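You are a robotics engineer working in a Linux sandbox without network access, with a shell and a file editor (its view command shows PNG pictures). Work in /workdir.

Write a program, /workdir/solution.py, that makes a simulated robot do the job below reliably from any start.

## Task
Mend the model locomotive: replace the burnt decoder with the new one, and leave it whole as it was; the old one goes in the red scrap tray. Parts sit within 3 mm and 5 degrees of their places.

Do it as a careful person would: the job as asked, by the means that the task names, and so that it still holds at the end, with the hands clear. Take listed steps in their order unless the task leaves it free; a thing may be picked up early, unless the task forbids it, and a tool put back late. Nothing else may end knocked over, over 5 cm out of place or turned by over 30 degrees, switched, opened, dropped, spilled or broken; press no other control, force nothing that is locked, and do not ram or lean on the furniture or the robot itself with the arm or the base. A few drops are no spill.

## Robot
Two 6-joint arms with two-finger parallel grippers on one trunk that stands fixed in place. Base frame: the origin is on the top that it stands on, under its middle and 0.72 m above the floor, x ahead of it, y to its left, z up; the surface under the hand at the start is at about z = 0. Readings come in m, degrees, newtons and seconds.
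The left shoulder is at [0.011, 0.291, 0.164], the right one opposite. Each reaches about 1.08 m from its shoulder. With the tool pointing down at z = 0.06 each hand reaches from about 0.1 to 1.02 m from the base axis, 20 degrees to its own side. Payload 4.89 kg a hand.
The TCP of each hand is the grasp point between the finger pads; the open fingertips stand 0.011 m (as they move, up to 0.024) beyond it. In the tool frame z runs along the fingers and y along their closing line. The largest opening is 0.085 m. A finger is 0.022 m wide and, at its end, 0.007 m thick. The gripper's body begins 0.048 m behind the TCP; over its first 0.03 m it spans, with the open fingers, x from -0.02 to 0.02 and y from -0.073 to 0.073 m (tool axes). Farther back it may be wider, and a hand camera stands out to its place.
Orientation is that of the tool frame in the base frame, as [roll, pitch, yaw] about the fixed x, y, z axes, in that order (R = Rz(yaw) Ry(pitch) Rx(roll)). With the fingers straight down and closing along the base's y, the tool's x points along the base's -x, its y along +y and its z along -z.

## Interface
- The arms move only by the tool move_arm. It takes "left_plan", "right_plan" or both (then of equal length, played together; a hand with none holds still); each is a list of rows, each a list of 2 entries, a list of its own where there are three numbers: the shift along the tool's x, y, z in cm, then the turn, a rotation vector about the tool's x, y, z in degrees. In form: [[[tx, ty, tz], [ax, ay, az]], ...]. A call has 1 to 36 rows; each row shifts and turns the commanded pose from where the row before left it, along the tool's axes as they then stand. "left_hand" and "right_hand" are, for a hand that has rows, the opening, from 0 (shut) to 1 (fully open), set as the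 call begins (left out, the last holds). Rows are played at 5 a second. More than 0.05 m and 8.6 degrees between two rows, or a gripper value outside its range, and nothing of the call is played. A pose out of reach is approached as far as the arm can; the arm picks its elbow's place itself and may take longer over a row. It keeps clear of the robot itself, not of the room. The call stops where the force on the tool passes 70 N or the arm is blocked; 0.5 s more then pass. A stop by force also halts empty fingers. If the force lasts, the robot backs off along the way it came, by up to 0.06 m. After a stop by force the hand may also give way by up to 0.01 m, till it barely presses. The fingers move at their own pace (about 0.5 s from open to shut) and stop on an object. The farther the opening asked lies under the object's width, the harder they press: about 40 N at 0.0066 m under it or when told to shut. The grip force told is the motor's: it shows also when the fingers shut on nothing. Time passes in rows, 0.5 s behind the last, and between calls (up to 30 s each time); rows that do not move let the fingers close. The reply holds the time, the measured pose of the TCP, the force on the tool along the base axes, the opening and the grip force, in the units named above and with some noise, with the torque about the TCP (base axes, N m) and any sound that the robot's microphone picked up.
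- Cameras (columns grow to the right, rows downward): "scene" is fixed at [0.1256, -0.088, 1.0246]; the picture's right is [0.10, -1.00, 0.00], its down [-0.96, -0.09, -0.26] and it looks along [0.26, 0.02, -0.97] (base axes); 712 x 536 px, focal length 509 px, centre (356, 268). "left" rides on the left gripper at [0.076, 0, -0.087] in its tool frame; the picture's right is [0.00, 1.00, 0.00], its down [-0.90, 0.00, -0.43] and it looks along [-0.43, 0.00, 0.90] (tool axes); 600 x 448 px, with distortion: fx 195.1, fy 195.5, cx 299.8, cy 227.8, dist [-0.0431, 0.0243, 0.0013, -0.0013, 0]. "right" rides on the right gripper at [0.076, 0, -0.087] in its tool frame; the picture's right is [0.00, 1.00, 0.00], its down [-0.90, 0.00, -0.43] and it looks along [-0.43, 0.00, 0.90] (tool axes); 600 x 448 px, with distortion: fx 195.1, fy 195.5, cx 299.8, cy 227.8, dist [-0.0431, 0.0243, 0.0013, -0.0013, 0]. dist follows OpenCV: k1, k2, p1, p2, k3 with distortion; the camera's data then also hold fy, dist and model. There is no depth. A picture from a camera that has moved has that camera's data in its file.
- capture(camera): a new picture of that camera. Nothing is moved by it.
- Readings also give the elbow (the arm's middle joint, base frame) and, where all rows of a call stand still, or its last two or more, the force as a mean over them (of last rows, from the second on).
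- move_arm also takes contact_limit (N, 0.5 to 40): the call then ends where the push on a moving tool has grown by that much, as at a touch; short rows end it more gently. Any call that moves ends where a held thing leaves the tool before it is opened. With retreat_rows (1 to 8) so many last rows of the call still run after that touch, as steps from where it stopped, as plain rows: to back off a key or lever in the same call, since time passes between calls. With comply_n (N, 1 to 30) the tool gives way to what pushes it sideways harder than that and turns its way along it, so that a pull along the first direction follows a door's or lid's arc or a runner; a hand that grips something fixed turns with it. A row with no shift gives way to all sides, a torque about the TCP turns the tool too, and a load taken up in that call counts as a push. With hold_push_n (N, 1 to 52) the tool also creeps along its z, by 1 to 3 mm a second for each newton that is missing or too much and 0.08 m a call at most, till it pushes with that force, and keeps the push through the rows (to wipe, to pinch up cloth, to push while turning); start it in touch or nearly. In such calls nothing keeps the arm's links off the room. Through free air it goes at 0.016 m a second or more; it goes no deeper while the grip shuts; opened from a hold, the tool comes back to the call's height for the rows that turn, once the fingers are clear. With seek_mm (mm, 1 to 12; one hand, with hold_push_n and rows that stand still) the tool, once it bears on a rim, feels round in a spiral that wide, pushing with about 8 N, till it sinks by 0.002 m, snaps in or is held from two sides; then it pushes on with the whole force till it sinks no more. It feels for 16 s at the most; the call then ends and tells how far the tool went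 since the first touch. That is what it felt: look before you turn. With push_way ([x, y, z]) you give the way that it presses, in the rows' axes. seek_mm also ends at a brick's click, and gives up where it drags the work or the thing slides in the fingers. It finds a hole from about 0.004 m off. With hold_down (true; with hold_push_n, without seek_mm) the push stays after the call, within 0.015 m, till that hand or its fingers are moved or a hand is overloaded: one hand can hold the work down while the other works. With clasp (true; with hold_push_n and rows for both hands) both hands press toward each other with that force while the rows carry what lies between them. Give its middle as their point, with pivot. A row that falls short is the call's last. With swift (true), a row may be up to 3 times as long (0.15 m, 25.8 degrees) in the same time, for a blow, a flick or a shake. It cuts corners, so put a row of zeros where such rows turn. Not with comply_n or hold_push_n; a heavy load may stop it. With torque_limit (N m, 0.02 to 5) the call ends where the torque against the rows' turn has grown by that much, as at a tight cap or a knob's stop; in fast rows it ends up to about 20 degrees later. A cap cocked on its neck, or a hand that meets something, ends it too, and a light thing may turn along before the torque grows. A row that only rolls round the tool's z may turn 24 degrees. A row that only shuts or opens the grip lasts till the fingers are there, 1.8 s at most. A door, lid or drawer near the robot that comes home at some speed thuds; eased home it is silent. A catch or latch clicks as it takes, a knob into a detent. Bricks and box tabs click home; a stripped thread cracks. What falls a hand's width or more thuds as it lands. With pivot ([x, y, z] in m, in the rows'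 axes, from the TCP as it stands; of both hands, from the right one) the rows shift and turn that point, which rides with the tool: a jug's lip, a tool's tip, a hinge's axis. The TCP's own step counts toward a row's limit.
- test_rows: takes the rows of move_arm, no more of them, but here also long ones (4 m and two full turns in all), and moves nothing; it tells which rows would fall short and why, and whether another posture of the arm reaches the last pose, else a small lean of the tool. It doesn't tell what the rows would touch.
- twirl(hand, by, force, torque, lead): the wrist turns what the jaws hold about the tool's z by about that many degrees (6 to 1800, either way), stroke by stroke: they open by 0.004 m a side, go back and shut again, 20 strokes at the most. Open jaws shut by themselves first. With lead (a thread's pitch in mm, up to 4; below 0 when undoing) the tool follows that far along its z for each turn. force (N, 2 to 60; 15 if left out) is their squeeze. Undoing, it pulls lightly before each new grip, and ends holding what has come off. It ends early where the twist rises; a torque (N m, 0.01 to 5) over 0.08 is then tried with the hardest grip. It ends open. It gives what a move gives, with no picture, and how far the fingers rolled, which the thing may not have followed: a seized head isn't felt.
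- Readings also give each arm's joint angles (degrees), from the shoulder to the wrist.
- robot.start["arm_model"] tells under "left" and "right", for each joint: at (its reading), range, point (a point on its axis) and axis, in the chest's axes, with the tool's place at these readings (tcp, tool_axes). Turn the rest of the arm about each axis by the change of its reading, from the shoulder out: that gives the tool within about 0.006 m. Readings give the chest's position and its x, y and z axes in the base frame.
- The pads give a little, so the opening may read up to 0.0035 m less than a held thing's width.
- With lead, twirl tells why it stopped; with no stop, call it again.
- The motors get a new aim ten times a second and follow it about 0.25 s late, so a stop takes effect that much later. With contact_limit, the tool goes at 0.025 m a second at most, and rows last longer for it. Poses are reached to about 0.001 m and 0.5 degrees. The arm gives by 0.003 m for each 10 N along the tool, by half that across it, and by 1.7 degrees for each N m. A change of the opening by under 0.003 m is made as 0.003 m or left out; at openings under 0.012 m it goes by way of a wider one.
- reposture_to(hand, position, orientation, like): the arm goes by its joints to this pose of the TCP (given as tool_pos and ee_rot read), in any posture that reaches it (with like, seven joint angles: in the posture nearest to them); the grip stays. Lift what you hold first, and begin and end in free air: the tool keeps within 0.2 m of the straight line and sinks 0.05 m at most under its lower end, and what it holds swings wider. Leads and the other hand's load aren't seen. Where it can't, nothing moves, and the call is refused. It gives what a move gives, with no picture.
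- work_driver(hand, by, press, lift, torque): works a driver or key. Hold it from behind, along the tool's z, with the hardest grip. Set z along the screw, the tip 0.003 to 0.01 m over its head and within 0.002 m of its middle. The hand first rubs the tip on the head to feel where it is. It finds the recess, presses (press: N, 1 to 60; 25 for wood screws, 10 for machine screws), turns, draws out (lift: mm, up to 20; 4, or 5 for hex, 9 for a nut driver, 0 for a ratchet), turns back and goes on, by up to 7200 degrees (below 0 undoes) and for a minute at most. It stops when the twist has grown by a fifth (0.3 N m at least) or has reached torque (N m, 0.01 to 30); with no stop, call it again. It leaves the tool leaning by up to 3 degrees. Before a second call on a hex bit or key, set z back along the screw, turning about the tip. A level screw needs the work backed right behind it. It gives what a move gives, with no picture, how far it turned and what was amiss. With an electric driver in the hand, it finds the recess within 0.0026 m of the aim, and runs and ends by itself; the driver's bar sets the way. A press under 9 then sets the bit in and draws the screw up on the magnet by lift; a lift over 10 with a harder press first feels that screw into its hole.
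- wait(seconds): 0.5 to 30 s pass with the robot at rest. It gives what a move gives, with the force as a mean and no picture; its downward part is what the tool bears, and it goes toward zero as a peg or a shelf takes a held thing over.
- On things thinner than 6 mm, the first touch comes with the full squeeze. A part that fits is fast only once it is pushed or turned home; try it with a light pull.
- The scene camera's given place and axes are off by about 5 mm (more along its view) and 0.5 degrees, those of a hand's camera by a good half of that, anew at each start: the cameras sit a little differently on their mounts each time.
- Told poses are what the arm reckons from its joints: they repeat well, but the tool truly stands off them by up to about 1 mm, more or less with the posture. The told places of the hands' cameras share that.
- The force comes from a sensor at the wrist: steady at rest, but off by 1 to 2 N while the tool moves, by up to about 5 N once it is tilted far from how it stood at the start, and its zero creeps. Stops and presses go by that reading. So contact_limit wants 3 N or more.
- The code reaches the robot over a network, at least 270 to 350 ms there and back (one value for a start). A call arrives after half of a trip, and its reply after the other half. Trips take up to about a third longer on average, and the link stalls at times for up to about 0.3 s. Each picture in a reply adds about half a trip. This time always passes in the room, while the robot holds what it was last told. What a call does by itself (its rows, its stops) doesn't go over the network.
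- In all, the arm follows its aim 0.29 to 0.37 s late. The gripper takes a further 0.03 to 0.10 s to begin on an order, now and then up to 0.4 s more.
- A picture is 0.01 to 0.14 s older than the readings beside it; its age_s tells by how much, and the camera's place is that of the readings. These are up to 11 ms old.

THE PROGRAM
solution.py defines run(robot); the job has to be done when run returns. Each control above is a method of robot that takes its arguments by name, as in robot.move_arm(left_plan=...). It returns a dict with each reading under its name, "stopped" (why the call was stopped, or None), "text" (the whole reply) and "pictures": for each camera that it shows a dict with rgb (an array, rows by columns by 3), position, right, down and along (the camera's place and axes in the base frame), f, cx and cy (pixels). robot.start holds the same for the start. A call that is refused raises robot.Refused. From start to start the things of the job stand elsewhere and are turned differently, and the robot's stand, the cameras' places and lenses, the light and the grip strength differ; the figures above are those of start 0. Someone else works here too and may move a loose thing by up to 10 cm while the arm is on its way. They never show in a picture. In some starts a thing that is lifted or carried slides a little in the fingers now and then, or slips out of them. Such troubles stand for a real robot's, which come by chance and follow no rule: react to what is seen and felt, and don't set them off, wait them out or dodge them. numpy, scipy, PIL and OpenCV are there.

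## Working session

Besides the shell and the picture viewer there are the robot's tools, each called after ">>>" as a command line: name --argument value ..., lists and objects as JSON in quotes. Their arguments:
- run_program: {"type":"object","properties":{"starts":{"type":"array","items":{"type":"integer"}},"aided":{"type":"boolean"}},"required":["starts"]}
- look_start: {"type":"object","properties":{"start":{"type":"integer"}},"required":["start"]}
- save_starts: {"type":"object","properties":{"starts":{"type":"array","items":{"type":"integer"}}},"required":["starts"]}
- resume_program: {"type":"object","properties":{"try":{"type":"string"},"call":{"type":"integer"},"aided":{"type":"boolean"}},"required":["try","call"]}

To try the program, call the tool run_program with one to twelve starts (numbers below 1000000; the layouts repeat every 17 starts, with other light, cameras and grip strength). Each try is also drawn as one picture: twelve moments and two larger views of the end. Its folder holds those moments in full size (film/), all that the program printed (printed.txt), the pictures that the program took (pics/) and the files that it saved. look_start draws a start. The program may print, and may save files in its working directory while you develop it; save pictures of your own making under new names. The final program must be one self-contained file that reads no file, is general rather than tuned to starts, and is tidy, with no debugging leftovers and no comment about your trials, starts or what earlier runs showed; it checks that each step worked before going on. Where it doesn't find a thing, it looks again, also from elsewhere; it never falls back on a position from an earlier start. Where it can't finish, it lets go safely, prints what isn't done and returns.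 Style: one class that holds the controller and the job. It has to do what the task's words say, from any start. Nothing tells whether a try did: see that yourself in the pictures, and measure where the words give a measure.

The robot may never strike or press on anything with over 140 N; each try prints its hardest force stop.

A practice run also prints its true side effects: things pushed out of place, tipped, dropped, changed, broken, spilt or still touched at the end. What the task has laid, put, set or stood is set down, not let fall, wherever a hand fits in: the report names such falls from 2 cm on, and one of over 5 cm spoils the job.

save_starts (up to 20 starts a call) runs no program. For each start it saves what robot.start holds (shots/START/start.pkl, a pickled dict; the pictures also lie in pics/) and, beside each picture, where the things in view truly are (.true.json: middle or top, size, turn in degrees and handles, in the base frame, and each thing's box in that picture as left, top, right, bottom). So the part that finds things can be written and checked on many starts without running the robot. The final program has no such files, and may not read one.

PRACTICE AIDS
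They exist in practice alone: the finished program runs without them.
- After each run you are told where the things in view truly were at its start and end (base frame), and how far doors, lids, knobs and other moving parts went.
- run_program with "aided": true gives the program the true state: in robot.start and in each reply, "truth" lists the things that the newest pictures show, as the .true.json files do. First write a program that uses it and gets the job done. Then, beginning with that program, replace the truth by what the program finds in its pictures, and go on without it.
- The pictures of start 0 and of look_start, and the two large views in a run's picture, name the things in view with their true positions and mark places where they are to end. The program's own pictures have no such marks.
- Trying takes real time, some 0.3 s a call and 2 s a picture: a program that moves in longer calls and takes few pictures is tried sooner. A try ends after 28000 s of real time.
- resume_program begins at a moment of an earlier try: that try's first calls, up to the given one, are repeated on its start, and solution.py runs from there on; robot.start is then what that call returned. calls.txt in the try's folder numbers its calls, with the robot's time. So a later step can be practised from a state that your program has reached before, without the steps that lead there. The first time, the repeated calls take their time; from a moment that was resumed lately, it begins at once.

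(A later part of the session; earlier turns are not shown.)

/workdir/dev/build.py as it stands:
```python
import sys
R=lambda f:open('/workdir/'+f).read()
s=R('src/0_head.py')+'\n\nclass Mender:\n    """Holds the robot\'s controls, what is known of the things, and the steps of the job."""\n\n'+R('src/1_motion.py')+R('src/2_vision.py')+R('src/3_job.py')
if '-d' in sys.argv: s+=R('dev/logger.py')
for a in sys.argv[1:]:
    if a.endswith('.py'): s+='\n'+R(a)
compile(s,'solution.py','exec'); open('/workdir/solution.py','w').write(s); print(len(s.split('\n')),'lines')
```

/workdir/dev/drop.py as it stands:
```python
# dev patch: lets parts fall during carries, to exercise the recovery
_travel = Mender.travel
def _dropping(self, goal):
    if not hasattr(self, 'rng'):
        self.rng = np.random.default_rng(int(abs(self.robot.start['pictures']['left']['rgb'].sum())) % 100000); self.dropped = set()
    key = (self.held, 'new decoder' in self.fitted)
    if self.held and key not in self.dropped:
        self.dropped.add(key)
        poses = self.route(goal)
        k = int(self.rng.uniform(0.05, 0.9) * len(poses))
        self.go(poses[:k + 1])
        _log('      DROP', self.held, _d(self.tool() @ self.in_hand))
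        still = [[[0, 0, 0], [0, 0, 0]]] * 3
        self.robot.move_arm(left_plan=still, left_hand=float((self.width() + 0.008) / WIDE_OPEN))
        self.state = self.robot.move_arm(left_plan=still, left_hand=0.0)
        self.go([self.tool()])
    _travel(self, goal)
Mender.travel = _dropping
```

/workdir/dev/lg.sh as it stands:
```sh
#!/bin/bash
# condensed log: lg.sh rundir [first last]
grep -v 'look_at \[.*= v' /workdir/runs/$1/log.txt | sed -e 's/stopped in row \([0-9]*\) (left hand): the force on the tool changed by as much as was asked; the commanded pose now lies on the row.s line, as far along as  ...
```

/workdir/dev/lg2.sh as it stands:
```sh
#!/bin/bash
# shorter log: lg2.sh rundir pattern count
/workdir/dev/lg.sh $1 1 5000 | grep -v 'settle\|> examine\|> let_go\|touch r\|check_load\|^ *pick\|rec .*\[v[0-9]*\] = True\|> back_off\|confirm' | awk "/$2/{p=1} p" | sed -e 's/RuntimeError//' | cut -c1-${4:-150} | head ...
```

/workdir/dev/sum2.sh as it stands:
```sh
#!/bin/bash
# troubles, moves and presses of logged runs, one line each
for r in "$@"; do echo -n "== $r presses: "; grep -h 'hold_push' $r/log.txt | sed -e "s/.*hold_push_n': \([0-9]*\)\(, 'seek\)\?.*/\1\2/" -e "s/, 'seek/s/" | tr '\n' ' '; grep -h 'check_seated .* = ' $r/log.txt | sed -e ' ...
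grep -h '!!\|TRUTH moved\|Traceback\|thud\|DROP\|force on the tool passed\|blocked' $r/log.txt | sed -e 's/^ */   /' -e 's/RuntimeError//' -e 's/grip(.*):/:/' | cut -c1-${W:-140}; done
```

>>> run_program --starts '[43,44,45,46,47,48,49,50,51]' --aided true

```text
start 43: the program ran to its end; ended at 287 s after 138 calls; force stops 0; side effects: none; picture: runs/031_start43/film.png
truly, at the start (base frame, m): locomotive chassis middle [0.251, 0.08, 0.056], turned -30.0 degrees; new decoder middle [0.294, -0.197, 0.009], turned -144.0 degrees; engine hood middle [0.272, 0.068, 0.077], turned -30.0 degrees; loco scrap top [0.457, -0.283, 0.004], turned -94.0 degrees; locomotive leaflet middle [0.563, 0.064, 0.133], turned -104.0 degrees; red scrap tray middle [0.457, -0.283, 0.013], turned -94.0 degrees; decoder holder middle [0.311, -0.282, 0.006], turned -107.0 degrees
truly, at the end (base frame, m): locomotive chassis middle [0.251, 0.081, 0.056], turned -30.0 degrees; engine hood middle [0.272, 0.069, 0.077], turned -29.0 degrees; burnt decoder middle [0.459, -0.28, 0.013], turned -124.0 degrees; loco scrap top [0.457, -0.283, 0.004], turned -94.0 degrees; locomotive leaflet middle [0.563, 0.064, 0.133], turned -104.0 degrees; decoder holder middle [0.311, -0.282, 0.006], turned -107.0 degrees
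The new decoder is in, the hood is back on and the old decoder lies in the scrap tray.

start 44: the program ran to its end; ended at 327 s after 161 calls; force stops 0; side effects: none; picture: runs/031_start44/film.png
truly, at the start (base frame, m): locomotive chassis middle [0.306, -0.003, 0.056], turned -128.0 degrees; new decoder middle [0.257, -0.339, 0.009], turned -24.0 degrees; engine hood middle [0.292, -0.022, 0.077], turned -128.0 degrees; loco scrap top [0.382, -0.256, 0.004], turned -178.0 degrees; locomotive leaflet middle [0.572, -0.102, 0.133], turned -92.0 degrees; red scrap tray middle [0.382, -0.256, 0.013], turned -178.0 degrees; decoder holder middle [0.264, -0.269, 0.006], turned -85.0 degrees
truly, at the end (base frame, m): locomotive chassis middle [0.306, -0.003, 0.056], turned -128.0 degrees; engine hood middle [0.291, -0.022, 0.077], turned -128.0 degrees; burnt decoder middle [0.382, -0.256, 0.013], turned -117.0 degrees; loco scrap top [0.382, -0.256, 0.004], turned -178.0 degrees; locomotive leaflet middle [0.572, -0.102, 0.133], turned -92.0 degrees; decoder holder middle [0.264, -0.269, 0.006], turned -85.0 degrees; red scrap tray middle [0.382, -0.256, 0.013], turned -178.0 degrees
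The new decoder is in, the hood is back on and the old decoder lies in the scrap tray.

start 45: the program ran to its end; ended at 330 s after 162 calls; force stops 0; side effects: none; picture: runs/031_start45/film.png
truly, at the start (base frame, m): locomotive chassis middle [0.278, -0.056, 0.056], turned -128.0 degrees; new decoder middle [0.276, -0.291, 0.008], turned -176.0 degrees; engine hood middle [0.263, -0.075, 0.077], turned -128.0 degrees; loco scrap top [0.394, -0.334, 0.004], turned -82.0 degrees; locomotive leaflet middle [0.566, -0.008, 0.133], turned -94.0 degrees; red scrap tray middle [0.394, -0.334, 0.013], turned -82.0 degrees
truly, at the end (base frame, m): locomotive chassis middle [0.278, -0.056, 0.056], turned -129.0 degrees; engine hood middle [0.263, -0.075, 0.077], turned -129.0 degrees; burnt decoder middle [0.399, -0.303, 0.013], turned -140.0 degrees; loco scrap top [0.394, -0.334, 0.004], turned -82.0 degrees; locomotive leaflet middle [0.566, -0.008, 0.133], turned -94.0 degrees; decoder holder middle [0.242, -0.242, 0.006], turned -113.0 degrees
The new decoder is in, the hood is back on and the old decoder lies in the scrap tray.

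start 46: the program ran to its end; ended at 289 s after 137 calls; force stops 0; side effects: none; picture: runs/031_start46/film.png
truly, at the start (base frame, m): locomotive chassis middle [0.207, 0.043, 0.056], turned -131.0 degrees; new decoder middle [0.139, -0.246, 0.015], turned -104.0 degrees; engine hood middle [0.191, 0.025, 0.077], turned -131.0 degrees; loco scrap top [0.267, -0.303, 0.004], turned -95.0 degrees; locomotive leaflet middle [0.467, -0.163, 0.133], turned -92.0 degrees; red scrap tray middle [0.267, -0.303, 0.013], turned -95.0 degrees
truly, at the end (base frame, m): locomotive chassis middle [0.207, 0.044, 0.056], turned -131.0 degrees; engine hood middle [0.191, 0.025, 0.077], turned -131.0 degrees; burnt decoder middle [0.268, -0.302, 0.013], turned -127.0 degrees; loco scrap top [0.267, -0.303, 0.004], turned -95.0 degrees; locomotive leaflet middle [0.467, -0.163, 0.133], turned -92.0 degrees; decoder holder middle [0.139, -0.246, 0.006], turned -104.0 degrees; red scrap tray middle [0.267, -0.303, 0.013], turned -95.0 degrees
The new decoder is in, the hood is back on and the old decoder lies in the scrap tray.

start 47: the program ran to its end; ended at 333 s after 160 calls; force stops 0; side effects: none; picture: runs/031_start47/film.png
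truly, at the start (base frame, m): locomotive chassis middle [0.327, -0.055, 0.056], turned -87.0 degrees; new decoder middle [0.285, -0.259, 0.008], turned -47.0 degrees; engine hood middle [0.328, -0.079, 0.077], turned -87.0 degrees; loco scrap top [0.4, -0.317, 0.004], turned -89.0 degrees; locomotive leaflet middle [0.566, -0.075, 0.133], turned -90.0 degrees; red scrap tray middle [0.4, -0.317, 0.013], turned -89.0 degrees
truly, at the end (base frame, m): locomotive chassis middle [0.326, -0.055, 0.056], turned -87.0 degrees; engine hood middle [0.328, -0.079, 0.077], turned -88.0 degrees; burnt decoder middle [0.401, -0.318, 0.013], turned -89.0 degrees; loco scrap top [0.4, -0.317, 0.004], turned -89.0 degrees; locomotive leaflet middle [0.566, -0.075, 0.133], turned -90.0 degrees; decoder holder middle [0.241, -0.281, 0.006], turned -69.0 degrees
The new decoder is in, the hood is back on and the old decoder lies in the scrap tray.

start 48: the program ran to its end; ended at 267 s after 136 calls; force stops 0; side effects: none; picture: runs/031_start48/film.png
truly, at the start (base frame, m): locomotive chassis middle [0.214, -0.022, 0.056], turned -38.0 degrees; new decoder middle [0.271, -0.231, 0.011], turned 161.0 degrees; engine hood middle [0.233, -0.037, 0.077], turned -38.0 degrees; loco scrap top [0.429, -0.17, 0.004], turned -72.0 degrees; locomotive leaflet middle [0.62, -0.034, 0.133], turned -89.0 degrees; decoder holder middle [0.318, -0.241, 0.006], turned -87.0 degrees; red scrap tray middle [0.429, -0.17, 0.013], turned -72.0 degrees
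truly, at the end (base frame, m): locomotive chassis middle [0.214, -0.022, 0.056], turned -39.0 degrees; engine hood middle [0.233, -0.037, 0.077], turned -39.0 degrees; burnt decoder middle [0.429, -0.17, 0.013], turned -42.0 degrees; loco scrap top [0.429, -0.17, 0.004], turned -72.0 degrees; red scrap tray middle [0.429, -0.17, 0.013], turned -72.0 degrees; decoder holder middle [0.318, -0.241, 0.006], turned -87.0 degrees; locomotive leaflet middle [0.62, -0.034, 0.133], turned -89.0 degrees
The new decoder is in, the hood is back on and the old decoder lies in the scrap tray.

start 49: the program ran to its end; ended at 289 s after 138 calls; force stops 0; side effects: none; picture: runs/031_start49/film.png
truly, at the start (base frame, m): locomotive chassis middle [0.279, -0.048, 0.056], turned -142.0 degrees; new decoder middle [0.312, -0.253, 0.009], turned -160.0 degrees; engine hood middle [0.26, -0.063, 0.077], turned -142.0 degrees; loco scrap top [0.402, -0.314, 0.004], turned -84.0 degrees; locomotive leaflet middle [0.569, -0.143, 0.133], turned -90.0 degrees; red scrap tray middle [0.402, -0.314, 0.013], turned -84.0 degrees
truly, at the end (base frame, m): locomotive chassis middle [0.279, -0.048, 0.056], turned -143.0 degrees; engine hood middle [0.26, -0.063, 0.077], turned -143.0 degrees; burnt decoder middle [0.399, -0.314, 0.013], turned -143.0 degrees; loco scrap top [0.402, -0.314, 0.004], turned -84.0 degrees; locomotive leaflet middle [0.569, -0.143, 0.133], turned -90.0 degrees; decoder holder middle [0.24, -0.282, 0.006], turned -81.0 degrees
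The new decoder is in, the hood is back on and the old decoder lies in the scrap tray.

start 50: the program ran to its end; ended at 289 s after 137 calls; force stops 0; side effects: none; picture: runs/031_start50/film.png
truly, at the start (base frame, m): locomotive chassis middle [0.225, 0.028, 0.056], turned -137.0 degrees; new decoder middle [0.31, -0.236, 0.009], turned -141.0 degrees; engine hood middle [0.207, 0.011, 0.077], turned -137.0 degrees; loco scrap top [0.387, -0.332, 0.004], turned -94.0 degrees; locomotive leaflet middle [0.568, -0.053, 0.133], turned -90.0 degrees; red scrap tray middle [0.387, -0.332, 0.013], turned -94.0 degrees
truly, at the end (base frame, m): locomotive chassis middle [0.224, 0.028, 0.056], turned -137.0 degrees; engine hood middle [0.207, 0.011, 0.077], turned -137.0 degrees; burnt decoder middle [0.388, -0.332, 0.013], turned -125.0 degrees; loco scrap top [0.387, -0.332, 0.004], turned -94.0 degrees; locomotive leaflet middle [0.568, -0.053, 0.133], turned -90.0 degrees; decoder holder middle [0.247, -0.285, 0.006], turned -96.0 degrees
The new decoder is in, the hood is back on and the old decoder lies in the scrap tray.

start 51: the program ran to its end; ended at 329 s after 161 calls; force stops 0; side effects: none; picture: runs/031_start51/film.png
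truly, at the start (base frame, m): locomotive chassis middle [0.28, -0.026, 0.056], turned -54.0 degrees; new decoder middle [0.281, -0.28, 0.011], turned 72.0 degrees; engine hood middle [0.294, -0.045, 0.077], turned -54.0 degrees; loco scrap top [0.44, -0.234, 0.004], turned -101.0 degrees; locomotive leaflet middle [0.625, 0.025, 0.133], turned -88.0 degrees; red scrap tray middle [0.44, -0.234, 0.013], turned -101.0 degrees
truly, at the end (base frame, m): locomotive chassis middle [0.28, -0.026, 0.056], turned -54.0 degrees; engine hood middle [0.294, -0.045, 0.077], turned -55.0 degrees; burnt decoder middle [0.441, -0.231, 0.013], turned -40.0 degrees; loco scrap top [0.44, -0.234, 0.004], turned -101.0 degrees; decoder holder middle [0.312, -0.23, 0.006], turned -94.0 degrees; locomotive leaflet middle [0.625, 0.025, 0.133], turned -88.0 degrees; red scrap tray middle [0.44, -0.234, 0.013], turned -101.0 degrees
The new decoder is in, the hood is back on and the old decoder lies in the scrap tray.
```

```bash
cd /workdir; dev/sum2.sh runs/031_*
```

```text
== runs/031_start43 presses: 26s 26 -30.0 -29.0 
   TRUTH moved burnt decoder [0.457, -0.282, 0.014] -124.0 -> [0.459, -0.28, 0.013] -124.0 0
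== runs/031_start44 presses: 26 26 -128.0 -128.0 
== runs/031_start45 presses: 26s 26 -129.0 -129.0 
   TRUTH moved burnt decoder [0.396, -0.334, 0.013] -141.0 -> [0.399, -0.303, 0.013] -140.0 0
== runs/031_start46 presses: 26s 26s -131.0 -131.0 
== runs/031_start47 presses: 26s 26s -87.0 -88.0 
== runs/031_start48 presses: 26s 26 -38.0 -39.0 
== runs/031_start49 presses: 26 26 -143.0 -143.0 
== runs/031_start50 presses: 26s 26 -138.0 -137.0 
== runs/031_start51 presses: 26 26 -54.0 -55.0 
```

View /workdir/runs/031_start45/film.png

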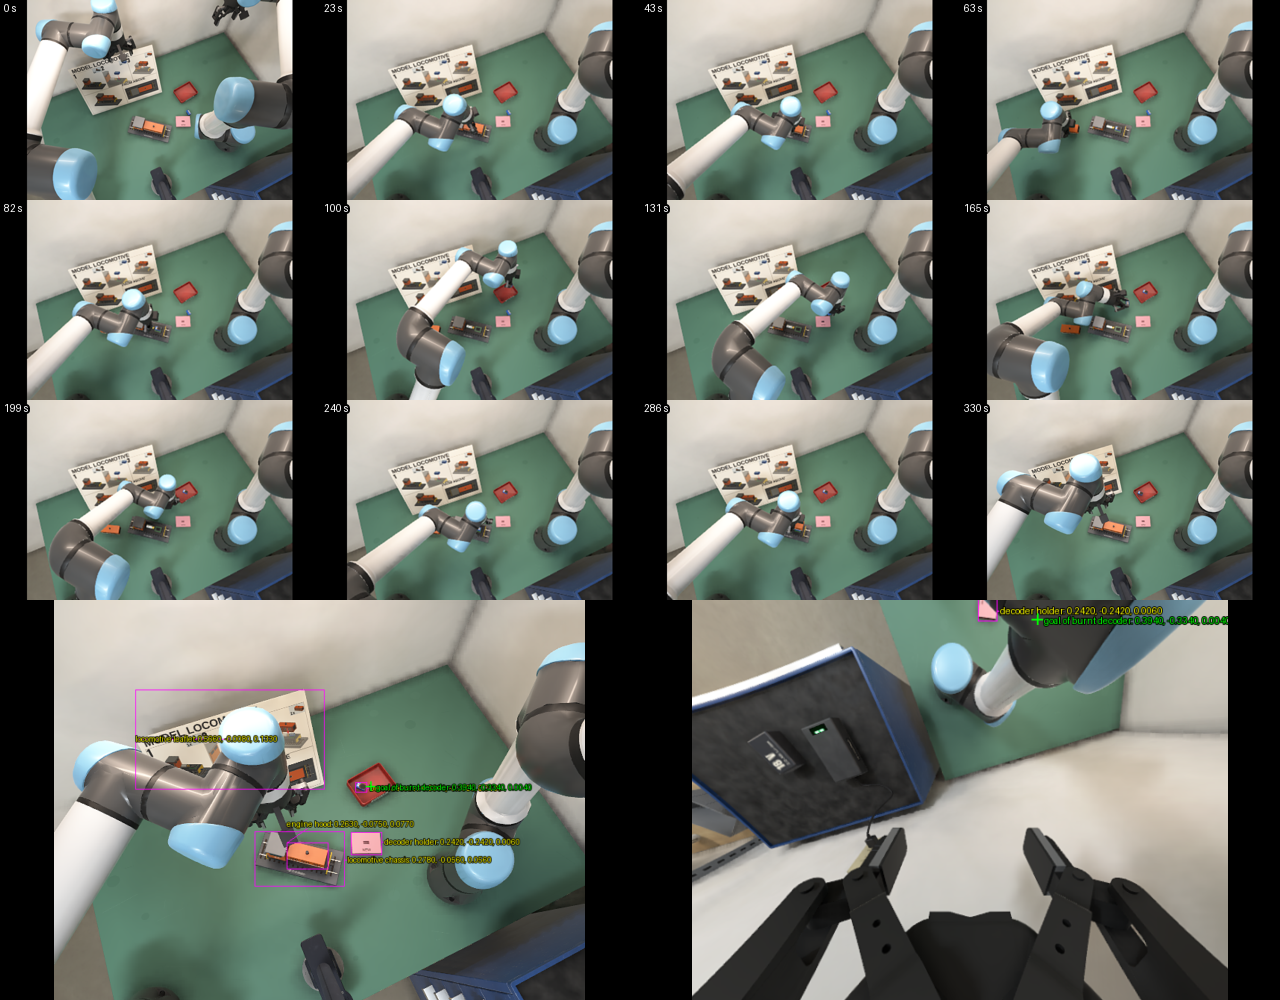

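```bash
cd /workdir && python3 dev/build.py -d dev/drop.py
```

```text
1423 lines
```

>>> run_program --starts '[52,53,54,55,56,57,58,59]' --aided true

```text
start 52: the program ran to its end; ended at 659 s after 301 calls; force stops 0; side effects: none; picture: runs/032_start52/film.png
truly, at the start (base frame, m): locomotive chassis middle [0.22, -0.087, 0.056], turned -95.0 degrees; new decoder middle [0.313, -0.236, 0.009], turned -165.0 degrees; engine hood middle [0.218, -0.111, 0.077], turned -95.0 degrees; loco scrap top [0.4, -0.258, 0.004], turned -91.0 degrees; locomotive leaflet middle [0.559, -0.114, 0.133], turned -90.0 degrees; red scrap tray middle [0.4, -0.258, 0.013], turned -91.0 degrees; decoder holder middle [0.285, -0.299, 0.006], turned -83.0 degrees
truly, at the end (base frame, m): locomotive chassis middle [0.22, -0.087, 0.056], turned -95.0 degrees; engine hood middle [0.218, -0.111, 0.077], turned -95.0 degrees; burnt decoder middle [0.414, -0.297, 0.013], turned 159.0 degrees; loco scrap top [0.4, -0.258, 0.004], turned -91.0 degrees; locomotive leaflet middle [0.559, -0.114, 0.133], turned -90.0 degrees; red scrap tray middle [0.4, -0.258, 0.013], turned -91.0 degrees; decoder holder middle [0.285, -0.3, 0.006], turned -83.0 degrees
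The new decoder is in, the hood is back on and the old decoder lies in the scrap tray.

start 53: the program ran to its end; ended at 626 s after 310 calls; force stops 0; side effects: none; picture: runs/032_start53/film.png
truly, at the start (base frame, m): locomotive chassis middle [0.227, -0.057, 0.056], turned -91.0 degrees; new decoder middle [0.149, -0.314, 0.015], turned -51.0 degrees; engine hood middle [0.226, -0.081, 0.077], turned -91.0 degrees; loco scrap top [0.279, -0.248, 0.004], turned 4.0 degrees; locomotive leaflet middle [0.468, -0.124, 0.133], turned -88.0 degrees; red scrap tray middle [0.279, -0.248, 0.013], turned 4.0 degrees; decoder holder middle [0.149, -0.314, 0.006], turned -51.0 degrees
truly, at the end (base frame, m): locomotive chassis middle [0.227, -0.057, 0.056], turned -91.0 degrees; engine hood middle [0.226, -0.081, 0.077], turned -91.0 degrees; burnt decoder middle [0.281, -0.249, 0.013], turned -85.0 degrees; loco scrap top [0.279, -0.248, 0.004], turned 4.0 degrees; locomotive leaflet middle [0.468, -0.124, 0.133], turned -88.0 degrees; red scrap tray middle [0.279, -0.248, 0.013], turned 4.0 degrees
The new decoder is in, the hood is back on and the old decoder lies in the scrap tray.

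start 54: the program ran to its end; ended at 784 s after 377 calls; force stops 0; side effects: none; picture: runs/032_start54/film.png
truly, at the start (base frame, m): locomotive chassis middle [0.326, -0.002, 0.056], turned -53.0 degrees; new decoder middle [0.32, -0.261, 0.011], turned 80.0 degrees; engine hood middle [0.341, -0.021, 0.077], turned -53.0 degrees; loco scrap top [0.491, -0.247, 0.004], turned -99.0 degrees; locomotive leaflet middle [0.576, 0.059, 0.133], turned -96.0 degrees; red scrap tray middle [0.491, -0.247, 0.013], turned -99.0 degrees
truly, at the end (base frame, m): locomotive chassis middle [0.326, -0.002, 0.056], turned -53.0 degrees; engine hood middle [0.341, -0.021, 0.077], turned -53.0 degrees; burnt decoder middle [0.487, -0.256, 0.012], turned -120.0 degrees; loco scrap top [0.491, -0.247, 0.004], turned -99.0 degrees; decoder holder middle [0.307, -0.201, 0.006], turned -109.0 degrees; locomotive leaflet middle [0.576, 0.059, 0.133], turned -96.0 degrees
The new decoder is in, the hood is back on and the old decoder lies in the scrap tray.

start 55: the program ran to its end; ended at 772 s after 410 calls; force stops 0; side effects: loco hood is still touched; picture: runs/032_start55/film.png
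truly, at the start (base frame, m): locomotive chassis middle [0.404, -0.018, 0.056], turned -110.0 degrees; new decoder middle [0.272, -0.214, 0.011], turned 107.0 degrees; engine hood middle [0.396, -0.04, 0.077], turned -110.0 degrees; loco scrap top [0.434, -0.247, 0.004], turned -87.0 degrees; locomotive leaflet middle [0.618, -0.025, 0.133], turned -90.0 degrees; red scrap tray middle [0.434, -0.247, 0.013], turned -87.0 degrees
truly, at the end (base frame, m): locomotive chassis middle [0.404, -0.018, 0.056], turned -110.0 degrees; new decoder middle [0.388, -0.062, 0.064], turned -109.0 degrees; engine hood middle [0.42, 0.201, 0.025], turned -140.0 degrees; burnt decoder middle [0.434, -0.248, 0.013], turned -117.0 degrees; loco scrap top [0.434, -0.247, 0.004], turned -87.0 degrees; locomotive leaflet middle [0.618, -0.025, 0.133], turned -90.0 degrees
Stopped, as something is in the way of the hood. Not done: putting the hood back, checking the scrap tray.

start 56: the program ran to its end; ended at 671 s after 331 calls; force stops 0; side effects: none; picture: runs/032_start56/film.png
truly, at the start (base frame, m): locomotive chassis middle [0.169, 0.039, 0.056], turned -98.0 degrees; new decoder middle [0.114, -0.274, 0.009], turned 64.0 degrees; engine hood middle [0.165, 0.015, 0.077], turned -98.0 degrees; loco scrap top [0.186, -0.288, 0.004], turned -91.0 degrees; locomotive leaflet middle [0.364, -0.127, 0.133], turned -87.0 degrees; red scrap tray middle [0.186, -0.288, 0.013], turned -91.0 degrees
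truly, at the end (base frame, m): locomotive chassis middle [0.168, 0.039, 0.056], turned -98.0 degrees; engine hood middle [0.165, 0.015, 0.077], turned -98.0 degrees; burnt decoder middle [0.19, -0.291, 0.013], turned -95.0 degrees; loco scrap top [0.187, -0.288, 0.004], turned -91.0 degrees; locomotive leaflet middle [0.364, -0.127, 0.133], turned -87.0 degrees; red scrap tray middle [0.187, -0.288, 0.013], turned -91.0 degrees
The new decoder is in, the hood is back on and the old decoder lies in the scrap tray.

start 57: the program ran to its end; ended at 428 s after 214 calls; force stops 0; side effects: none; picture: runs/032_start57/film.png
truly, at the start (base frame, m): locomotive chassis middle [0.188, -0.037, 0.056], turned -69.0 degrees; new decoder middle [0.259, -0.283, 0.015], turned -69.0 degrees; engine hood middle [0.197, -0.059, 0.077], turned -69.0 degrees; loco scrap top [0.384, -0.2, 0.004], turned -74.0 degrees; locomotive leaflet middle [0.561, -0.082, 0.133], turned -89.0 degrees; red scrap tray middle [0.384, -0.2, 0.013], turned -74.0 degrees; decoder holder middle [0.259, -0.283, 0.006], turned -69.0 degrees
truly, at the end (base frame, m): locomotive chassis middle [0.188, -0.037, 0.056], turned -68.0 degrees; engine hood middle [0.197, -0.059, 0.077], turned -68.0 degrees; burnt decoder middle [0.383, -0.201, 0.013], turned -75.0 degrees; loco scrap top [0.384, -0.2, 0.004], turned -74.0 degrees; locomotive leaflet middle [0.561, -0.082, 0.133], turned -89.0 degrees; red scrap tray middle [0.384, -0.2, 0.013], turned -74.0 degrees; decoder holder middle [0.259, -0.283, 0.006], turned -69.0 degrees
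The new decoder is in, the hood is back on and the old decoder lies in the scrap tray.

start 58: the program ran to its end; ended at 549 s after 266 calls; force stops 0; side effects: none; picture: runs/032_start58/film.png
truly, at the start (base frame, m): locomotive chassis middle [0.24, 0.024, 0.056], turned -121.0 degrees; new decoder middle [0.23, -0.254, 0.015], turned -72.0 degrees; engine hood middle [0.228, 0.004, 0.077], turned -121.0 degrees; loco scrap top [0.385, -0.342, 0.004], turned -99.0 degrees; locomotive leaflet middle [0.555, -0.105, 0.133], turned -91.0 degrees; red scrap tray middle [0.385, -0.342, 0.013], turned -99.0 degrees
truly, at the end (base frame, m): locomotive chassis middle [0.24, 0.024, 0.056], turned -121.0 degrees; engine hood middle [0.228, 0.004, 0.077], turned -121.0 degrees; burnt decoder middle [0.361, -0.372, 0.013], turned 65.0 degrees; loco scrap top [0.385, -0.342, 0.004], turned -99.0 degrees; locomotive leaflet middle [0.555, -0.105, 0.133], turned -91.0 degrees; decoder holder middle [0.23, -0.254, 0.006], turned -72.0 degrees
The new decoder is in, the hood is back on and the old decoder lies in the scrap tray.

start 59: the program ran to its end; ended at 597 s after 298 calls; force stops 0; side effects: none; picture: runs/032_start59/film.png
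truly, at the start (base frame, m): locomotive chassis middle [0.285, -0.013, 0.056], turned -67.0 degrees; new decoder middle [0.361, -0.189, 0.011], turned 115.0 degrees; engine hood middle [0.295, -0.035, 0.077], turned -67.0 degrees; loco scrap top [0.485, -0.272, 0.004], turned -116.0 degrees; locomotive leaflet middle [0.554, 0.066, 0.133], turned -107.0 degrees; red scrap tray middle [0.485, -0.272, 0.013], turned -116.0 degrees; decoder holder middle [0.361, -0.242, 0.006], turned -80.0 degrees
truly, at the end (base frame, m): locomotive chassis middle [0.285, -0.014, 0.056], turned -67.0 degrees; engine hood middle [0.294, -0.036, 0.077], turned -67.0 degrees; burnt decoder middle [0.496, -0.238, 0.013], turned 75.0 degrees; loco scrap top [0.485, -0.272, 0.004], turned -116.0 degrees; locomotive leaflet middle [0.554, 0.066, 0.133], turned -107.0 degrees; decoder holder middle [0.361, -0.242, 0.006], turned -80.0 degrees
The new decoder is in, the hood is back on and the old decoder lies in the scrap tray.
```

```bash
cd /workdir; dev/sum2.sh runs/032_*
```

```text
== runs/032_start52 presses: 26 26 -96.0 -95.0 
   DROP hood [339.8, -67.6, 131.4]h-99.3t0.3
   #32 66.4 {'left_hand': 0.5658823529411764} ['heard: thud'] [0.34, -0.0675, 0.1399] [-0.3, 0.8, 0.0] 0.049
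   !! set_down list80:  the hood slipped in the fingers
   TRUTH moved engine hood [0.357, -0.058, 0.049] -39.0 -> [0.359, -0.065, 0.049] -34.0 90
   !! confirm hood v21:  the hood was no longer where it had been
   DROP old decoder [403.1, -263.8, 71.3]h-91.6t2.8
   !! set_down list216 tray:  the old decoder slipped in the fingers
   !! pick new decoder : the force on the tool changed by as much as was asked; the commanded pose now lies on the row's line, as far along 
   !! pick new decoder : the force on the tool changed by as much as was asked; the commanded pose now lies on the row's line, as far along 
   DROP new decoder [215.9, -133.5, 87.3]h-96.0t0.4
   !! press_home new decoder 0.02 0:  the new decoder slipped in the fingers
   DROP hood [359.5, 80.4, 124.3]h-62.8t0.3
   #259 570.7 {'left_hand': 0.5658823529411764} ['heard: thud'] [0.3598, 0.08, 0.1351] [0.2, 0.7, -0.4] 0.049
   !! press_home hood 0.075 0.0015:  the hood slipped in the fingers
== runs/032_start53 presses: 26s 26 -91.0 -91.0 
   DROP hood [309.5, 93.6, 138.3]h-97.6t0.1
   #32 65.3 {'left_hand': 0.5658823529411764} ['heard: thud'] [0.3091, 0.0939, 0.1495] [0.0, -0.3, -0.3] 0.0488
   !! set_down list79:  the hood slipped in the fingers
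   TRUTH moved engine hood [0.343, 0.156, 0.05] -169.0 -> [0.34, 0.156, 0.049] -54.0 90
   DROP old decoder [280.8, -250.8, 51.3]h-85.7t0.3
   !! set_down list216 tray:  the old decoder slipped in the fingers
   DROP new decoder [323.9, 14.3, 115.8]h-35.1t0.3
   !! set_down list79:  the new decoder slipped in the fingers
   DROP hood [380.2, 202.7, 72.2]h-98.3t1.3
   !! press_home hood 0.075 0.0015:  the hood slipped in the fingers
== runs/032_start54 presses: 26 26 -53.0 -53.0 
   DROP hood [380.8, 160.3, 77.0]h-59.9t0.1
   !! set_down list78:  the hood slipped in the fingers
   DROP old decoder [496.1, -249.6, 70.7]h-44.3t3.1
   !! set_down list216 tray:  the old decoder slipped in the fingers
   DROP new decoder [219.5, -210.3, 46.7]h80.3t5.4
   !! set_down list243:  the new decoder slipped in the fingers
   DROP hood [346.6, -0.4, 176.4]h-56.3t0.1
   !! press_home hood 0.075 0.0015:  the hood slipped in the fingers
   !! pick hood : the force on the tool changed by as much as was asked; the commanded pose now lies on the row's line, as far along as the 
   TRUTH moved engine hood [0.373, 0.08, 0.028] -34.0 -> [0.378, 0.081, 0.02] -40.0 90
   TRUTH moved engine hood [0.376, 0.163, 0.049] -80.0 -> [0.379, 0.169, 0.049] -79.0 90
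== runs/032_start55 presses: 26s -109.0 
   DROP hood [396.5, -41.8, 149.4]h-110.0t1.1
   !! set_down list78:  the hood slipped in the fingers
   DROP old decoder [433.7, -249.7, 51.0]h-116.9t0.1
   !! set_down list216 tray:  the old decoder slipped in the fingers
   DROP new decoder [338.4, -119.2, 82.9]h-22.9t9.6
   !! press_home new decoder 0.02 0:  the new decoder slipped in the fingers
   !! confirm new decoder v37:  the new decoder was no longer where it had been
   DROP hood [420.9, 200.0, 152.6]h-99.5t2.0
   #232 473.2 {'left_hand': 0.5647058823529412} ['heard: thud'] [0.4211, 0.2001, 0.1637] [0.1, 0.5, -0.9] 0.049
   !! press_home hood 0.075 0.0015:  the hood slipped in the fingers
   !! confirm hood v74:  the hood was no longer where it had been
   TRUTH moved engine hood [0.49, 0.185, 0.023] -96.0 -> [0.477, 0.188, 0.02] -90.0 90
   !! pick hood :  the hood was no longer where it had been
   TRUTH moved engine hood [0.477, 0.188, 0.02] -90.0 -> [0.472, 0.188, 0.02] -90.0 90
   !! set_down list259:  something is in the way of the hood
   !! set_down list79:  something is in the way of the hood
   !! set_down list79:  something is in the way of the hood
   !! set_down list79:  something is in the way of the hood
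   !! set_down list79:  something is in the way of the hood
   !! set_down list79:  something is in the way of the hood
   !! set_down list79:  something is in the way of the hood
   !! set_down list79:  something is in the way of the hood
   !! set_down list79:  something is in the way of the hood
   !! set_down list79:  something is in the way of the hood
   !! set_down list79:  something is in the way of the hood
   !! set_down list79:  something is in the way of the hood
   !! set_down list79:  something is in the way of the hood
   !! set_down list79:  something is in the way of the hood
   !! set_down list79:  something is in the way of the hood
== runs/032_start56 presses: 26 26 -98.0 -98.0 
   DROP hood [165.4, 15.0, 158.4]h-97.8t0.0
   !! set_down list48:  the hood slipped in the fingers
   DROP old decoder [188.0, -289.7, 70.8]h-92.5t3.4
   !! set_down list216 tray:  the old decoder slipped in the fingers
   !! settle [115.4, -274.0, 28.4]h153.9t175.3:  the arm fell short of its aim
   !! settle [115.9, -273.8, 30.3]h-24.8t176.9:  the arm fell short of its aim
   DROP new decoder [238.1, 149.5, 132.7]h67.5t89.9
   #155 309.1 {'left_hand': 0.3070588235294118} ['heard: thud'] [0.2357, 0.1527, 0.1529] [0.1, 0.6, 0.8] 0.0269
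   !! set_down list159:  the new decoder slipped in the fingers
   DROP hood [164.5, 15.2, 165.1]h-98.1t0.1
   #287 581.2 {'left_hand': 0.5635294117647058} ['heard: thud'] [0.1644, 0.0155, 0.1779] [-0.1, 0.6, 0.3] 0.0487
   !! press_home hood 0.075 0.0015:  the hood slipped in the fingers
== runs/032_start57 presses: 26s 26 -68.0 -68.0 
   DROP hood [259.3, 59.5, 137.8]h-62.3t0.2
   #32 70.4 {'left_hand': 0.5647058823529412} ['heard: thud'] [0.2582, 0.0614, 0.1467] [0.0, -0.2, 0.4] 0.0479
   !! set_down list78:  the hood slipped in the fingers
   TRUTH moved engine hood [0.26, 0.061, 0.025] -62.0 -> [0.311, 0.041, 0.025] -59.0 0
   TRUTH moved engine hood [0.311, 0.041, 0.025] -59.0 -> [0.344, 0.027, 0.025] -57.0 0
   DROP old decoder [382.7, -200.9, 51.1]h-72.5t0.3
   !! set_down list216 tray:  the old decoder slipped in the fingers
   DROP new decoder [204.9, -80.3, 106.3]h-68.8t0.2
   !! press_home new decoder 0.02 0:  the new decoder slipped in the fingers
   DROP hood [295.7, 84.5, 94.7]h-61.5t0.9
   !! press_home hood 0.075 0.0015:  the hood slipped in the fingers
== runs/032_start58 presses: 26s 26 -121.0 -121.0 
   DROP hood [226.9, 4.9, 149.9]h-120.9t0.5
   !! set_down list78:  the hood slipped in the fingers
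   DROP old decoder [384.4, -342.3, 71.6]h-126.1t2.6
   !! set_down list216 tray:  the old decoder slipped in the fingers
   DROP new decoder [224.1, -157.5, 73.8]h-91.1t0.7
   !! press_home new decoder 0.02 0:  the new decoder slipped in the fingers
   DROP hood [273.0, 56.5, 163.0]h-121.1t0.3
   !! press_home hood 0.075 0.0015:  the hood slipped in the fingers
== runs/032_start59 presses: 26 26 -67.0 -67.0 
   DROP hood [294.5, -37.1, 124.4]h-66.0t0.7
   !! set_down list78:  the hood slipped in the fingers
   DROP old decoder [486.7, -276.4, 84.9]h-88.6t7.8
   !! set_down list216 tray:  the old decoder slipped in the fingers
   DROP new decoder [313.9, -79.6, 94.4]h-30.3t6.4
   !! press_home new decoder 0.02 0:  the new decoder slipped in the fingers
   TRUTH moved new decoder [0.262, -0.164, 0.008] 60.0 -> [0.261, -0.166, 0.01] 62.0 38
   DROP hood [358.8, 160.7, 121.3]h-59.5t1.4
   #199 380.1 {'left_hand': 0.5670588235294117} ['heard: thud'] [0.3587, 0.1612, 0.133] [0.0, 0.0, -0.7] 0.0488
   !! press_home hood 0.075 0.0015:  the hood slipped in the fingers
   !! set_down list258:  there is no room to set the hood down
```

```bash
cd /workdir && dev/lg2.sh runs/032_start55 "pick hood :\|pick hood.*no longer" 60 230 2>/dev/null | head -5; grep -n "DROP hood" runs/032_start55/log.txt; awk 'NR>=235 && NR<=330' runs/032_start55/log.txt | cut -c1-230
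```

```text
34:      DROP hood [396.5, -41.8, 149.4]h-110.0t1.1
209:      DROP hood [420.9, 200.0, 152.6]h-99.5t2.0
  recognise hood [v77,v78] = True [487.0, 184.8, 26.9]h-95.6t147.8 TRUE [0.49, 0.185, 0.023] -96.0 148 (0.5s)
  look_at [0.487, 0.185, 0.027] 0.16 hood [v77,v78] = v79 [482.8, 205.4, 100.6]h-80.2t170.0 (0.1s)
  recognise hood [v77,v78,v79] = True [487.1, 184.8, 27.0]h-95.5t147.7 TRUE [0.49, 0.185, 0.023] -96.0 148 (0.6s)
 best_grip hood = None  (0.3s)
 best_grip hood list259 = grip([7.4, 0.0, -23.9]h0.0t50.0 [  -0. -130.   -0.] o0.052 c13.13)  (2.6s)
 533.4 #259 > pick hood grip([7.4, 0.0, -23.9]h0.0t50.0 [  -0. -130.   -0.] o0.052 c13.13)
  confirm hood v80 = None [486.7, 185.1, 27.0]h-95.8t147.7 TRUE [0.49, 0.185, 0.023] -96.0 148 (0.0s)
      TRUTH moved engine hood [0.49, 0.185, 0.023] -96.0 -> [0.477, 0.188, 0.02] -90.0 90
  settle  = None [ 0.04  0.05 -0.44] [-0.05  0.48  0.37] #265 (0.0s)
 !! pick hood grip([7.4, 0.0, -23.9]h0.0t50.0 [  -0. -130.   -0.] o0.052 c13.13): RuntimeError the hood was no longer where it had been
549.8 #266 > back_off 
      TRUTH moved engine hood [0.477, 0.188, 0.02] -90.0 -> [0.472, 0.188, 0.02] -90.0 90
552.3 #268 > put_hood_on 
 552.3 #268 > examine hood 3
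  look_at [0.487, 0.185, 0.027] 0.16 hood [] = v83 [482.7, 205.3, 100.5]h-80.3t170.0 (0.1s)
  recognise hood [v83] = True [465.9, 187.5, 18.2]h-90.3t92.7 TRUE [0.472, 0.188, 0.02] -90.0 90 (0.2s)
  look_at [0.466, 0.188, 0.018] 0.16 hood [v83] = v84 [485.9, 192.2, 91.7]h-170.6t170.0 (0.1s)
  recognise hood [v83,v84] = True [466.5, 187.2, 20.2]h-90.1t93.7 TRUE [0.472, 0.188, 0.02] -90.0 90 (0.4s)
  look_at [0.466, 0.187, 0.02] 0.16 hood [v83,v84] = v85 [470.6, 165.9, 93.6]h99.7t169.9 (0.1s)
  recognise hood [v83,v84,v85] = True [467.2, 187.2, 19.7]h-89.9t89.6 TRUE [0.472, 0.188, 0.02] -90.0 90 (0.6s)
 best_grip hood = None  (0.4s)
 best_grip hood list259 = grip([7.5, -24.4, 0.2]h130.0t90.0 [-84. -39.  39.] o0.050 c14.01)  (2.8s)
 565.8 #275 > pick hood grip([7.5, -24.4, 0.2]h130.0t90.0 [-84. -39.  39.] o0.050 c14.01)
  confirm hood v86 = None [467.0, 186.8, 19.7]h-89.6t89.6 TRUE [0.472, 0.188, 0.02] -90.0 90 (0.0s)
  settle  = None [-0.13  0.07  0.53] [ 0.25 -0.17 -0.02] #281 (0.0s)
 pick hood grip([7.5, -24.4, 0.2]h130.0t90.0 [-84. -39.  39.] o0.050 c14.01) = None [23.88 -0.15 10.42] TRUE [0.472, 0.188, 0.055] -90.0 90 (0.1s)
 588.2 #285 > set_down list259
  check_load v88 = True [24.06 -0.1   8.81] [ 84.2  38.8 -39.7] world [467.2, 188.6, 55.5]h-89.3t90.2 TRUE [0.472, 0.188, 0.055] -90.0 90 (0.0s)
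  check_load v89 = True [22.64 -0.33  8.41] [ 84.2  38.9 -40.2] world [420.3, 198.1, 83.8]h94.3t89.9 TRUE [0.423, 0.203, 0.084] -108.0 91 (0.0s)
      #290 598.7 {'contact_limit': 4} ["stopped in row 20 (left hand): the force on the tool changed by as much as was asked; the commanded pose now lies on the row's line, as far along as the tool got"] [0.4345, 0.1832, 0.0415] [
  feel_down [434.6, 182.4, 41.4]h128.7t140.6 0.04 = 7.399e-05  (0.0s)
  598.7 #290 > let_go 
 603.0 #292 > examine hood 3
  look_at [0.42, 0.201, 0.049] 0.16 hood [] = v90 [457.9, 155.3, 97.5]h129.0t155.1 (0.1s)
  recognise hood [v90] = True [415.3, 208.9, 46.0]h104.8t94.3 TRUE [0.422, 0.206, 0.049] 42.0 90 (0.2s)
  look_at [0.415, 0.209, 0.046] 0.16 hood [v90] = v91 [449.7, 256.5, 94.2]h-125.9t155.1 (0.1s)
  recognise hood [v90,v91] = True [418.5, 201.8, 47.9]h173.5t89.9 TRUE [0.422, 0.206, 0.049] 42.0 90 (0.4s)
  look_at [0.419, 0.202, 0.048] 0.16 hood [v90,v91] = v92 [364.2, 177.7, 96.4]h23.9t155.0 (0.1s)
  recognise hood [v90,v91,v92] = True [418.5, 201.7, 47.9]h-140.9t89.7 TRUE [0.422, 0.206, 0.049] 42.0 90 (0.6s)
 best_grip hood = None  (0.5s)
 best_grip hood list259 = grip([-6.5, 0.0, 11.2]h180.0t150.0 [  0. -30.   0.] o0.052 c3.05)  (4.6s)
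 620.6 #299 > pick hood grip([-6.5, 0.0, 11.2]h180.0t150.0 [  0. -30.   0.] o0.052 c3.05)
  confirm hood v93 = None [418.2, 201.7, 47.9]h-141.0t89.7 TRUE [0.422, 0.206, 0.049] 42.0 90 (0.0s)
  settle  = None [ 0.08  0.2  -0.57] [-0.09 -0.07  0.09] #305 (0.0s)
 pick hood grip([-6.5, 0.0, 11.2]h180.0t150.0 [  0. -30.   0.] o0.052 c3.05) = None [ 0.39  0.1  12.47] TRUE [0.422, 0.206, 0.085] 135.0 90 (0.1s)
 646.0 #309 > set_down list259
  check_load v95 = True [ 0.3   0.27 13.24] [ 0.1 29.8  0. ] world [418.8, 202.0, 83.2]h-130.6t89.5 TRUE [0.422, 0.206, 0.085] 135.0 90 (0.0s)
  check_load v96 = True [ 1.05  0.38 14.24] [ 0.2 29.4 -0.2] world [420.7, 199.7, 52.5]h-139.6t0.4 TRUE [0.422, 0.201, 0.048] -140.0 179 (0.0s)
      #314 654.4 {'contact_limit': 4} ["stopped in row 10 (left hand): the force on the tool changed by as much as was asked; the commanded pose now lies on the row's line, as far along as the tool got"] [0.424, 0.2044, 0.0419] [2
  feel_down [424.4, 204.2, 32.0]h39.8t150.6 0.04 = 0.009933  (0.0s)
 !! set_down list259: RuntimeError something is in the way of the hood
654.4 #314 > back_off 
656.4 #316 > put_hood_on 
 656.4 #316 > set_down list79
  check_load v98 = True [ 1.11  0.63 14.43] [ 0.2 29.4 -0.1] world [419.8, 199.9, 63.6]h-140.2t0.3 TRUE [0.421, 0.201, 0.06] -141.0 179 (0.0s)
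  check_load v99 = True [ 1.43  0.71 14.49] [ 0.2 29.4 -0.2] world [420.3, 199.6, 54.2]h-139.6t0.3 TRUE [0.421, 0.201, 0.05] -140.0 179 (0.0s)
      #321 663.1 {'contact_limit': 4} ["stopped in row 12 (left hand): the force on the tool changed by as much as was asked; the commanded pose now lies on the row's line, as far along as the tool got"] [0.4237, 0.2043, 0.0417] [
  feel_down [424.0, 204.3, 32.4]h39.7t150.6 0.04 = 0.009328  (0.0s)
 !! set_down list79: RuntimeError something is in the way of the hood
663.1 #321 > back_off 
665.1 #323 > set_down list79
 check_load v101 = True [ 1.32  0.76 14.67] [ 0.2 29.5 -0.3] world [419.2, 200.0, 63.3]h-140.1t0.4 TRUE [0.42, 0.202, 0.059] -141.0 179 (0.0s)
 check_load v102 = True [ 1.29  0.88 14.64] [ 0.2 29.4 -0.3] world [420.2, 200.6, 54.3]h-140.1t0.2 TRUE [0.421, 0.202, 0.05] -141.0 179 (0.0s)
      #328 671.7 {'contact_limit': 4} ["stopped in row 12 (left hand): the force on the tool changed by as much as was asked; the commanded pose now lies on the row's line, as far along as the tool got"] [0.4239, 0.2044, 0.0418] [
 feel_down [424.1, 204.6, 32.4]h39.6t150.6 0.04 = 0.009363  (0.0s)
!! set_down list79: RuntimeError something is in the way of the hood
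671.7 #328 > back_off 
673.6 #330 > put_hood_on 
 673.6 #330 > set_down list79
  check_load v104 = True [ 1.49  0.7  14.82] [ 0.1 29.5 -0.4] world [419.8, 200.0, 62.9]h-139.9t0.3 TRUE [0.42, 0.202, 0.059] -140.0 179 (0.0s)
  check_load v105 = True [ 1.4   0.6  14.67] [ 0.1 29.4 -0.5] world [420.3, 200.7, 54.4]h-139.9t0.3 TRUE [0.421, 0.202, 0.05] -140.0 179 (0.0s)
      #335 680.2 {'contact_limit': 4} ["stopped in row 12 (left hand): the force on the tool changed by as much as was asked; the commanded pose now lies on the row's line, as far along as the tool got"] [0.4239, 0.2041, 0.0419] [
  feel_down [424.2, 204.3, 32.5]h39.5t150.6 0.04 = 0.009386  (0.0s)
 !! set_down list79: RuntimeError something is in the way of the hood
680.2 #335 > back_off 
682.2 #337 > put_hood_on 
 682.2 #337 > set_down list79
  check_load v107 = True [ 1.62  0.72 14.39] [ 0.1 29.5 -0.3] world [419.7, 199.9, 63.1]h-140.0t0.4 TRUE [0.421, 0.201, 0.059] -140.0 179 (0.0s)
  check_load v108 = True [ 1.47  0.66 14.41] [ 0.1 29.4 -0.4] world [419.9, 199.9, 54.7]h-140.0t0.4 TRUE [0.42, 0.201, 0.051] -140.0 179 (0.0s)
      #342 688.9 {'contact_limit': 4} ["stopped in row 12 (left hand): the force on the tool changed by as much as was asked; the commanded pose now lies on the row's line, as far along as the tool got"] [0.4243, 0.2044, 0.0418] [
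  feel_down [424.0, 204.2, 32.3]h39.5t150.6 0.04 = 0.009476  (0.0s)
 !! set_down list79: RuntimeError something is in the way of the hood
688.9 #342 > back_off 
690.8 #344 > set_down list79
 check_load v110 = True [ 1.42  0.7  14.5 ] [ 0.  29.4 -0.3] world [420.4, 200.8, 63.0]h-140.0t0.3 TRUE [0.421, 0.202, 0.059] -140.0 179 (0.0s)
 check_load v111 = True [ 1.23  0.56 14.62] [ 0.  29.3 -0.4] world [419.7, 199.9, 54.4]h-139.9t0.3 TRUE [0.421, 0.201, 0.051] -140.0 179 (0.0s)
      #349 697.5 {'contact_limit': 4} ["stopped in row 12 (left hand): the force on the tool changed by as much as was asked; the commanded pose now lies on the row's line, as far along as the tool got"] [0.4245, 0.2046, 0.0418] [
 feel_down [424.3, 204.3, 32.4]h39.5t150.7 0.04 = 0.009404  (0.0s)
!! set_down list79: RuntimeError something is in the way of the hood
697.5 #349 > withdraw 
 697.5 #349 > set_down list79
  check_load v112 = True [ 1.33  0.83 14.44] [ 0.1 29.4 -0.3] world [420.6, 200.1, 28.5]h-140.1t0.3 TRUE [0.421, 0.202, 0.025] -140.0 179 (0.0s)
  check_load v113 = True [ 1.64  0.59 14.76] [ 0.  29.3 -0.5] world [420.6, 199.9, 54.2]h-139.8t0.3 TRUE [0.421, 0.201, 0.05] -140.0 179 (0.0s)
      #354 704.0 {'contact_limit': 4} ["stopped in row 12 (left hand): the force on the tool changed by as much as was asked; the commanded pose now lies on the row's line, as far along as the tool got"] [0.4235, 0.2042, 0.0418] [
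  feel_down [424.1, 204.2, 32.7]h39.4t150.7 0.04 = 0.009086  (0.0s)
 !! set_down list79: RuntimeError something is in the way of the hood
```

```bash
cd /workdir && cat dev/pv.py | head -30; python3 dev/pv.py runs/032_start55 83,84,85,90,91,92 hood
```

```text
# pv.py rundir v1,v2,.. [name] [-c] : montage of logged pictures with the believed pose of a thing drawn
exec(open('/workdir/dev/off.py').read())
L=load('/workdir/runs/'+sys.argv[1]); name=sys.argv[3] if len(sys.argv)>3 and sys.argv[3][0]!='-' else None
ims=[]
for k in map(int,sys.argv[2].split(',')):
    e=L[k]; j=job(e); v=view(j,e); im=v.rgb.astype('u1')
    if name:
        P=j.tool()@j.in_hand if j.held==name else j.pose_of(name); c=j.pixels(v,P[:3,3]).astype(int); r=int(0.045/np.linalg.norm(P[:3,3]-v.told[:3,3])*195*(2 if name in('hood','chassis','tray') else 1))
        cut=lambda a,s=1: cv2.resize(cv2.getRectSubPix(a,(2*r*s,2*r*s),(float(c[0]*s),float(c[1]*s))),(400,400),interpolation=cv2.INTER_CUBIC)
        ims.append(cut(im))
        if '-o' in sys.argv: ims.append(cut(overlay(j,name,P,v),3))
        if '-c' in sys.argv: ims.append(cut(cmap(v)))
    else:
        ims.append(im)
        if '-c' in sys.argv: ims.append(cmap(v))
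mont(ims,'/tmp/a.png',4 if name else 3 if '-c' not in sys.argv else 2)Traceback (most recent call last):
  File "/workdir/dev/pv.py", line 3, in <module>
    L=load('/workdir/runs/'+sys.argv[1]); name=sys.argv[3] if len(sys.argv)>3 and sys.argv[3][0]!='-' else None
  File "/workdir/dev/data.py", line 4, in load
    def load(d): return pickle.load(open(d+'/log.pkl','rb'))
                                    ~~~~^^^^^^^^^^^^^^^^^^^
FileNotFoundError: [Errno 2] No such file or directory: '/workdir/runs/runs/032_start55/log.pkl'
```

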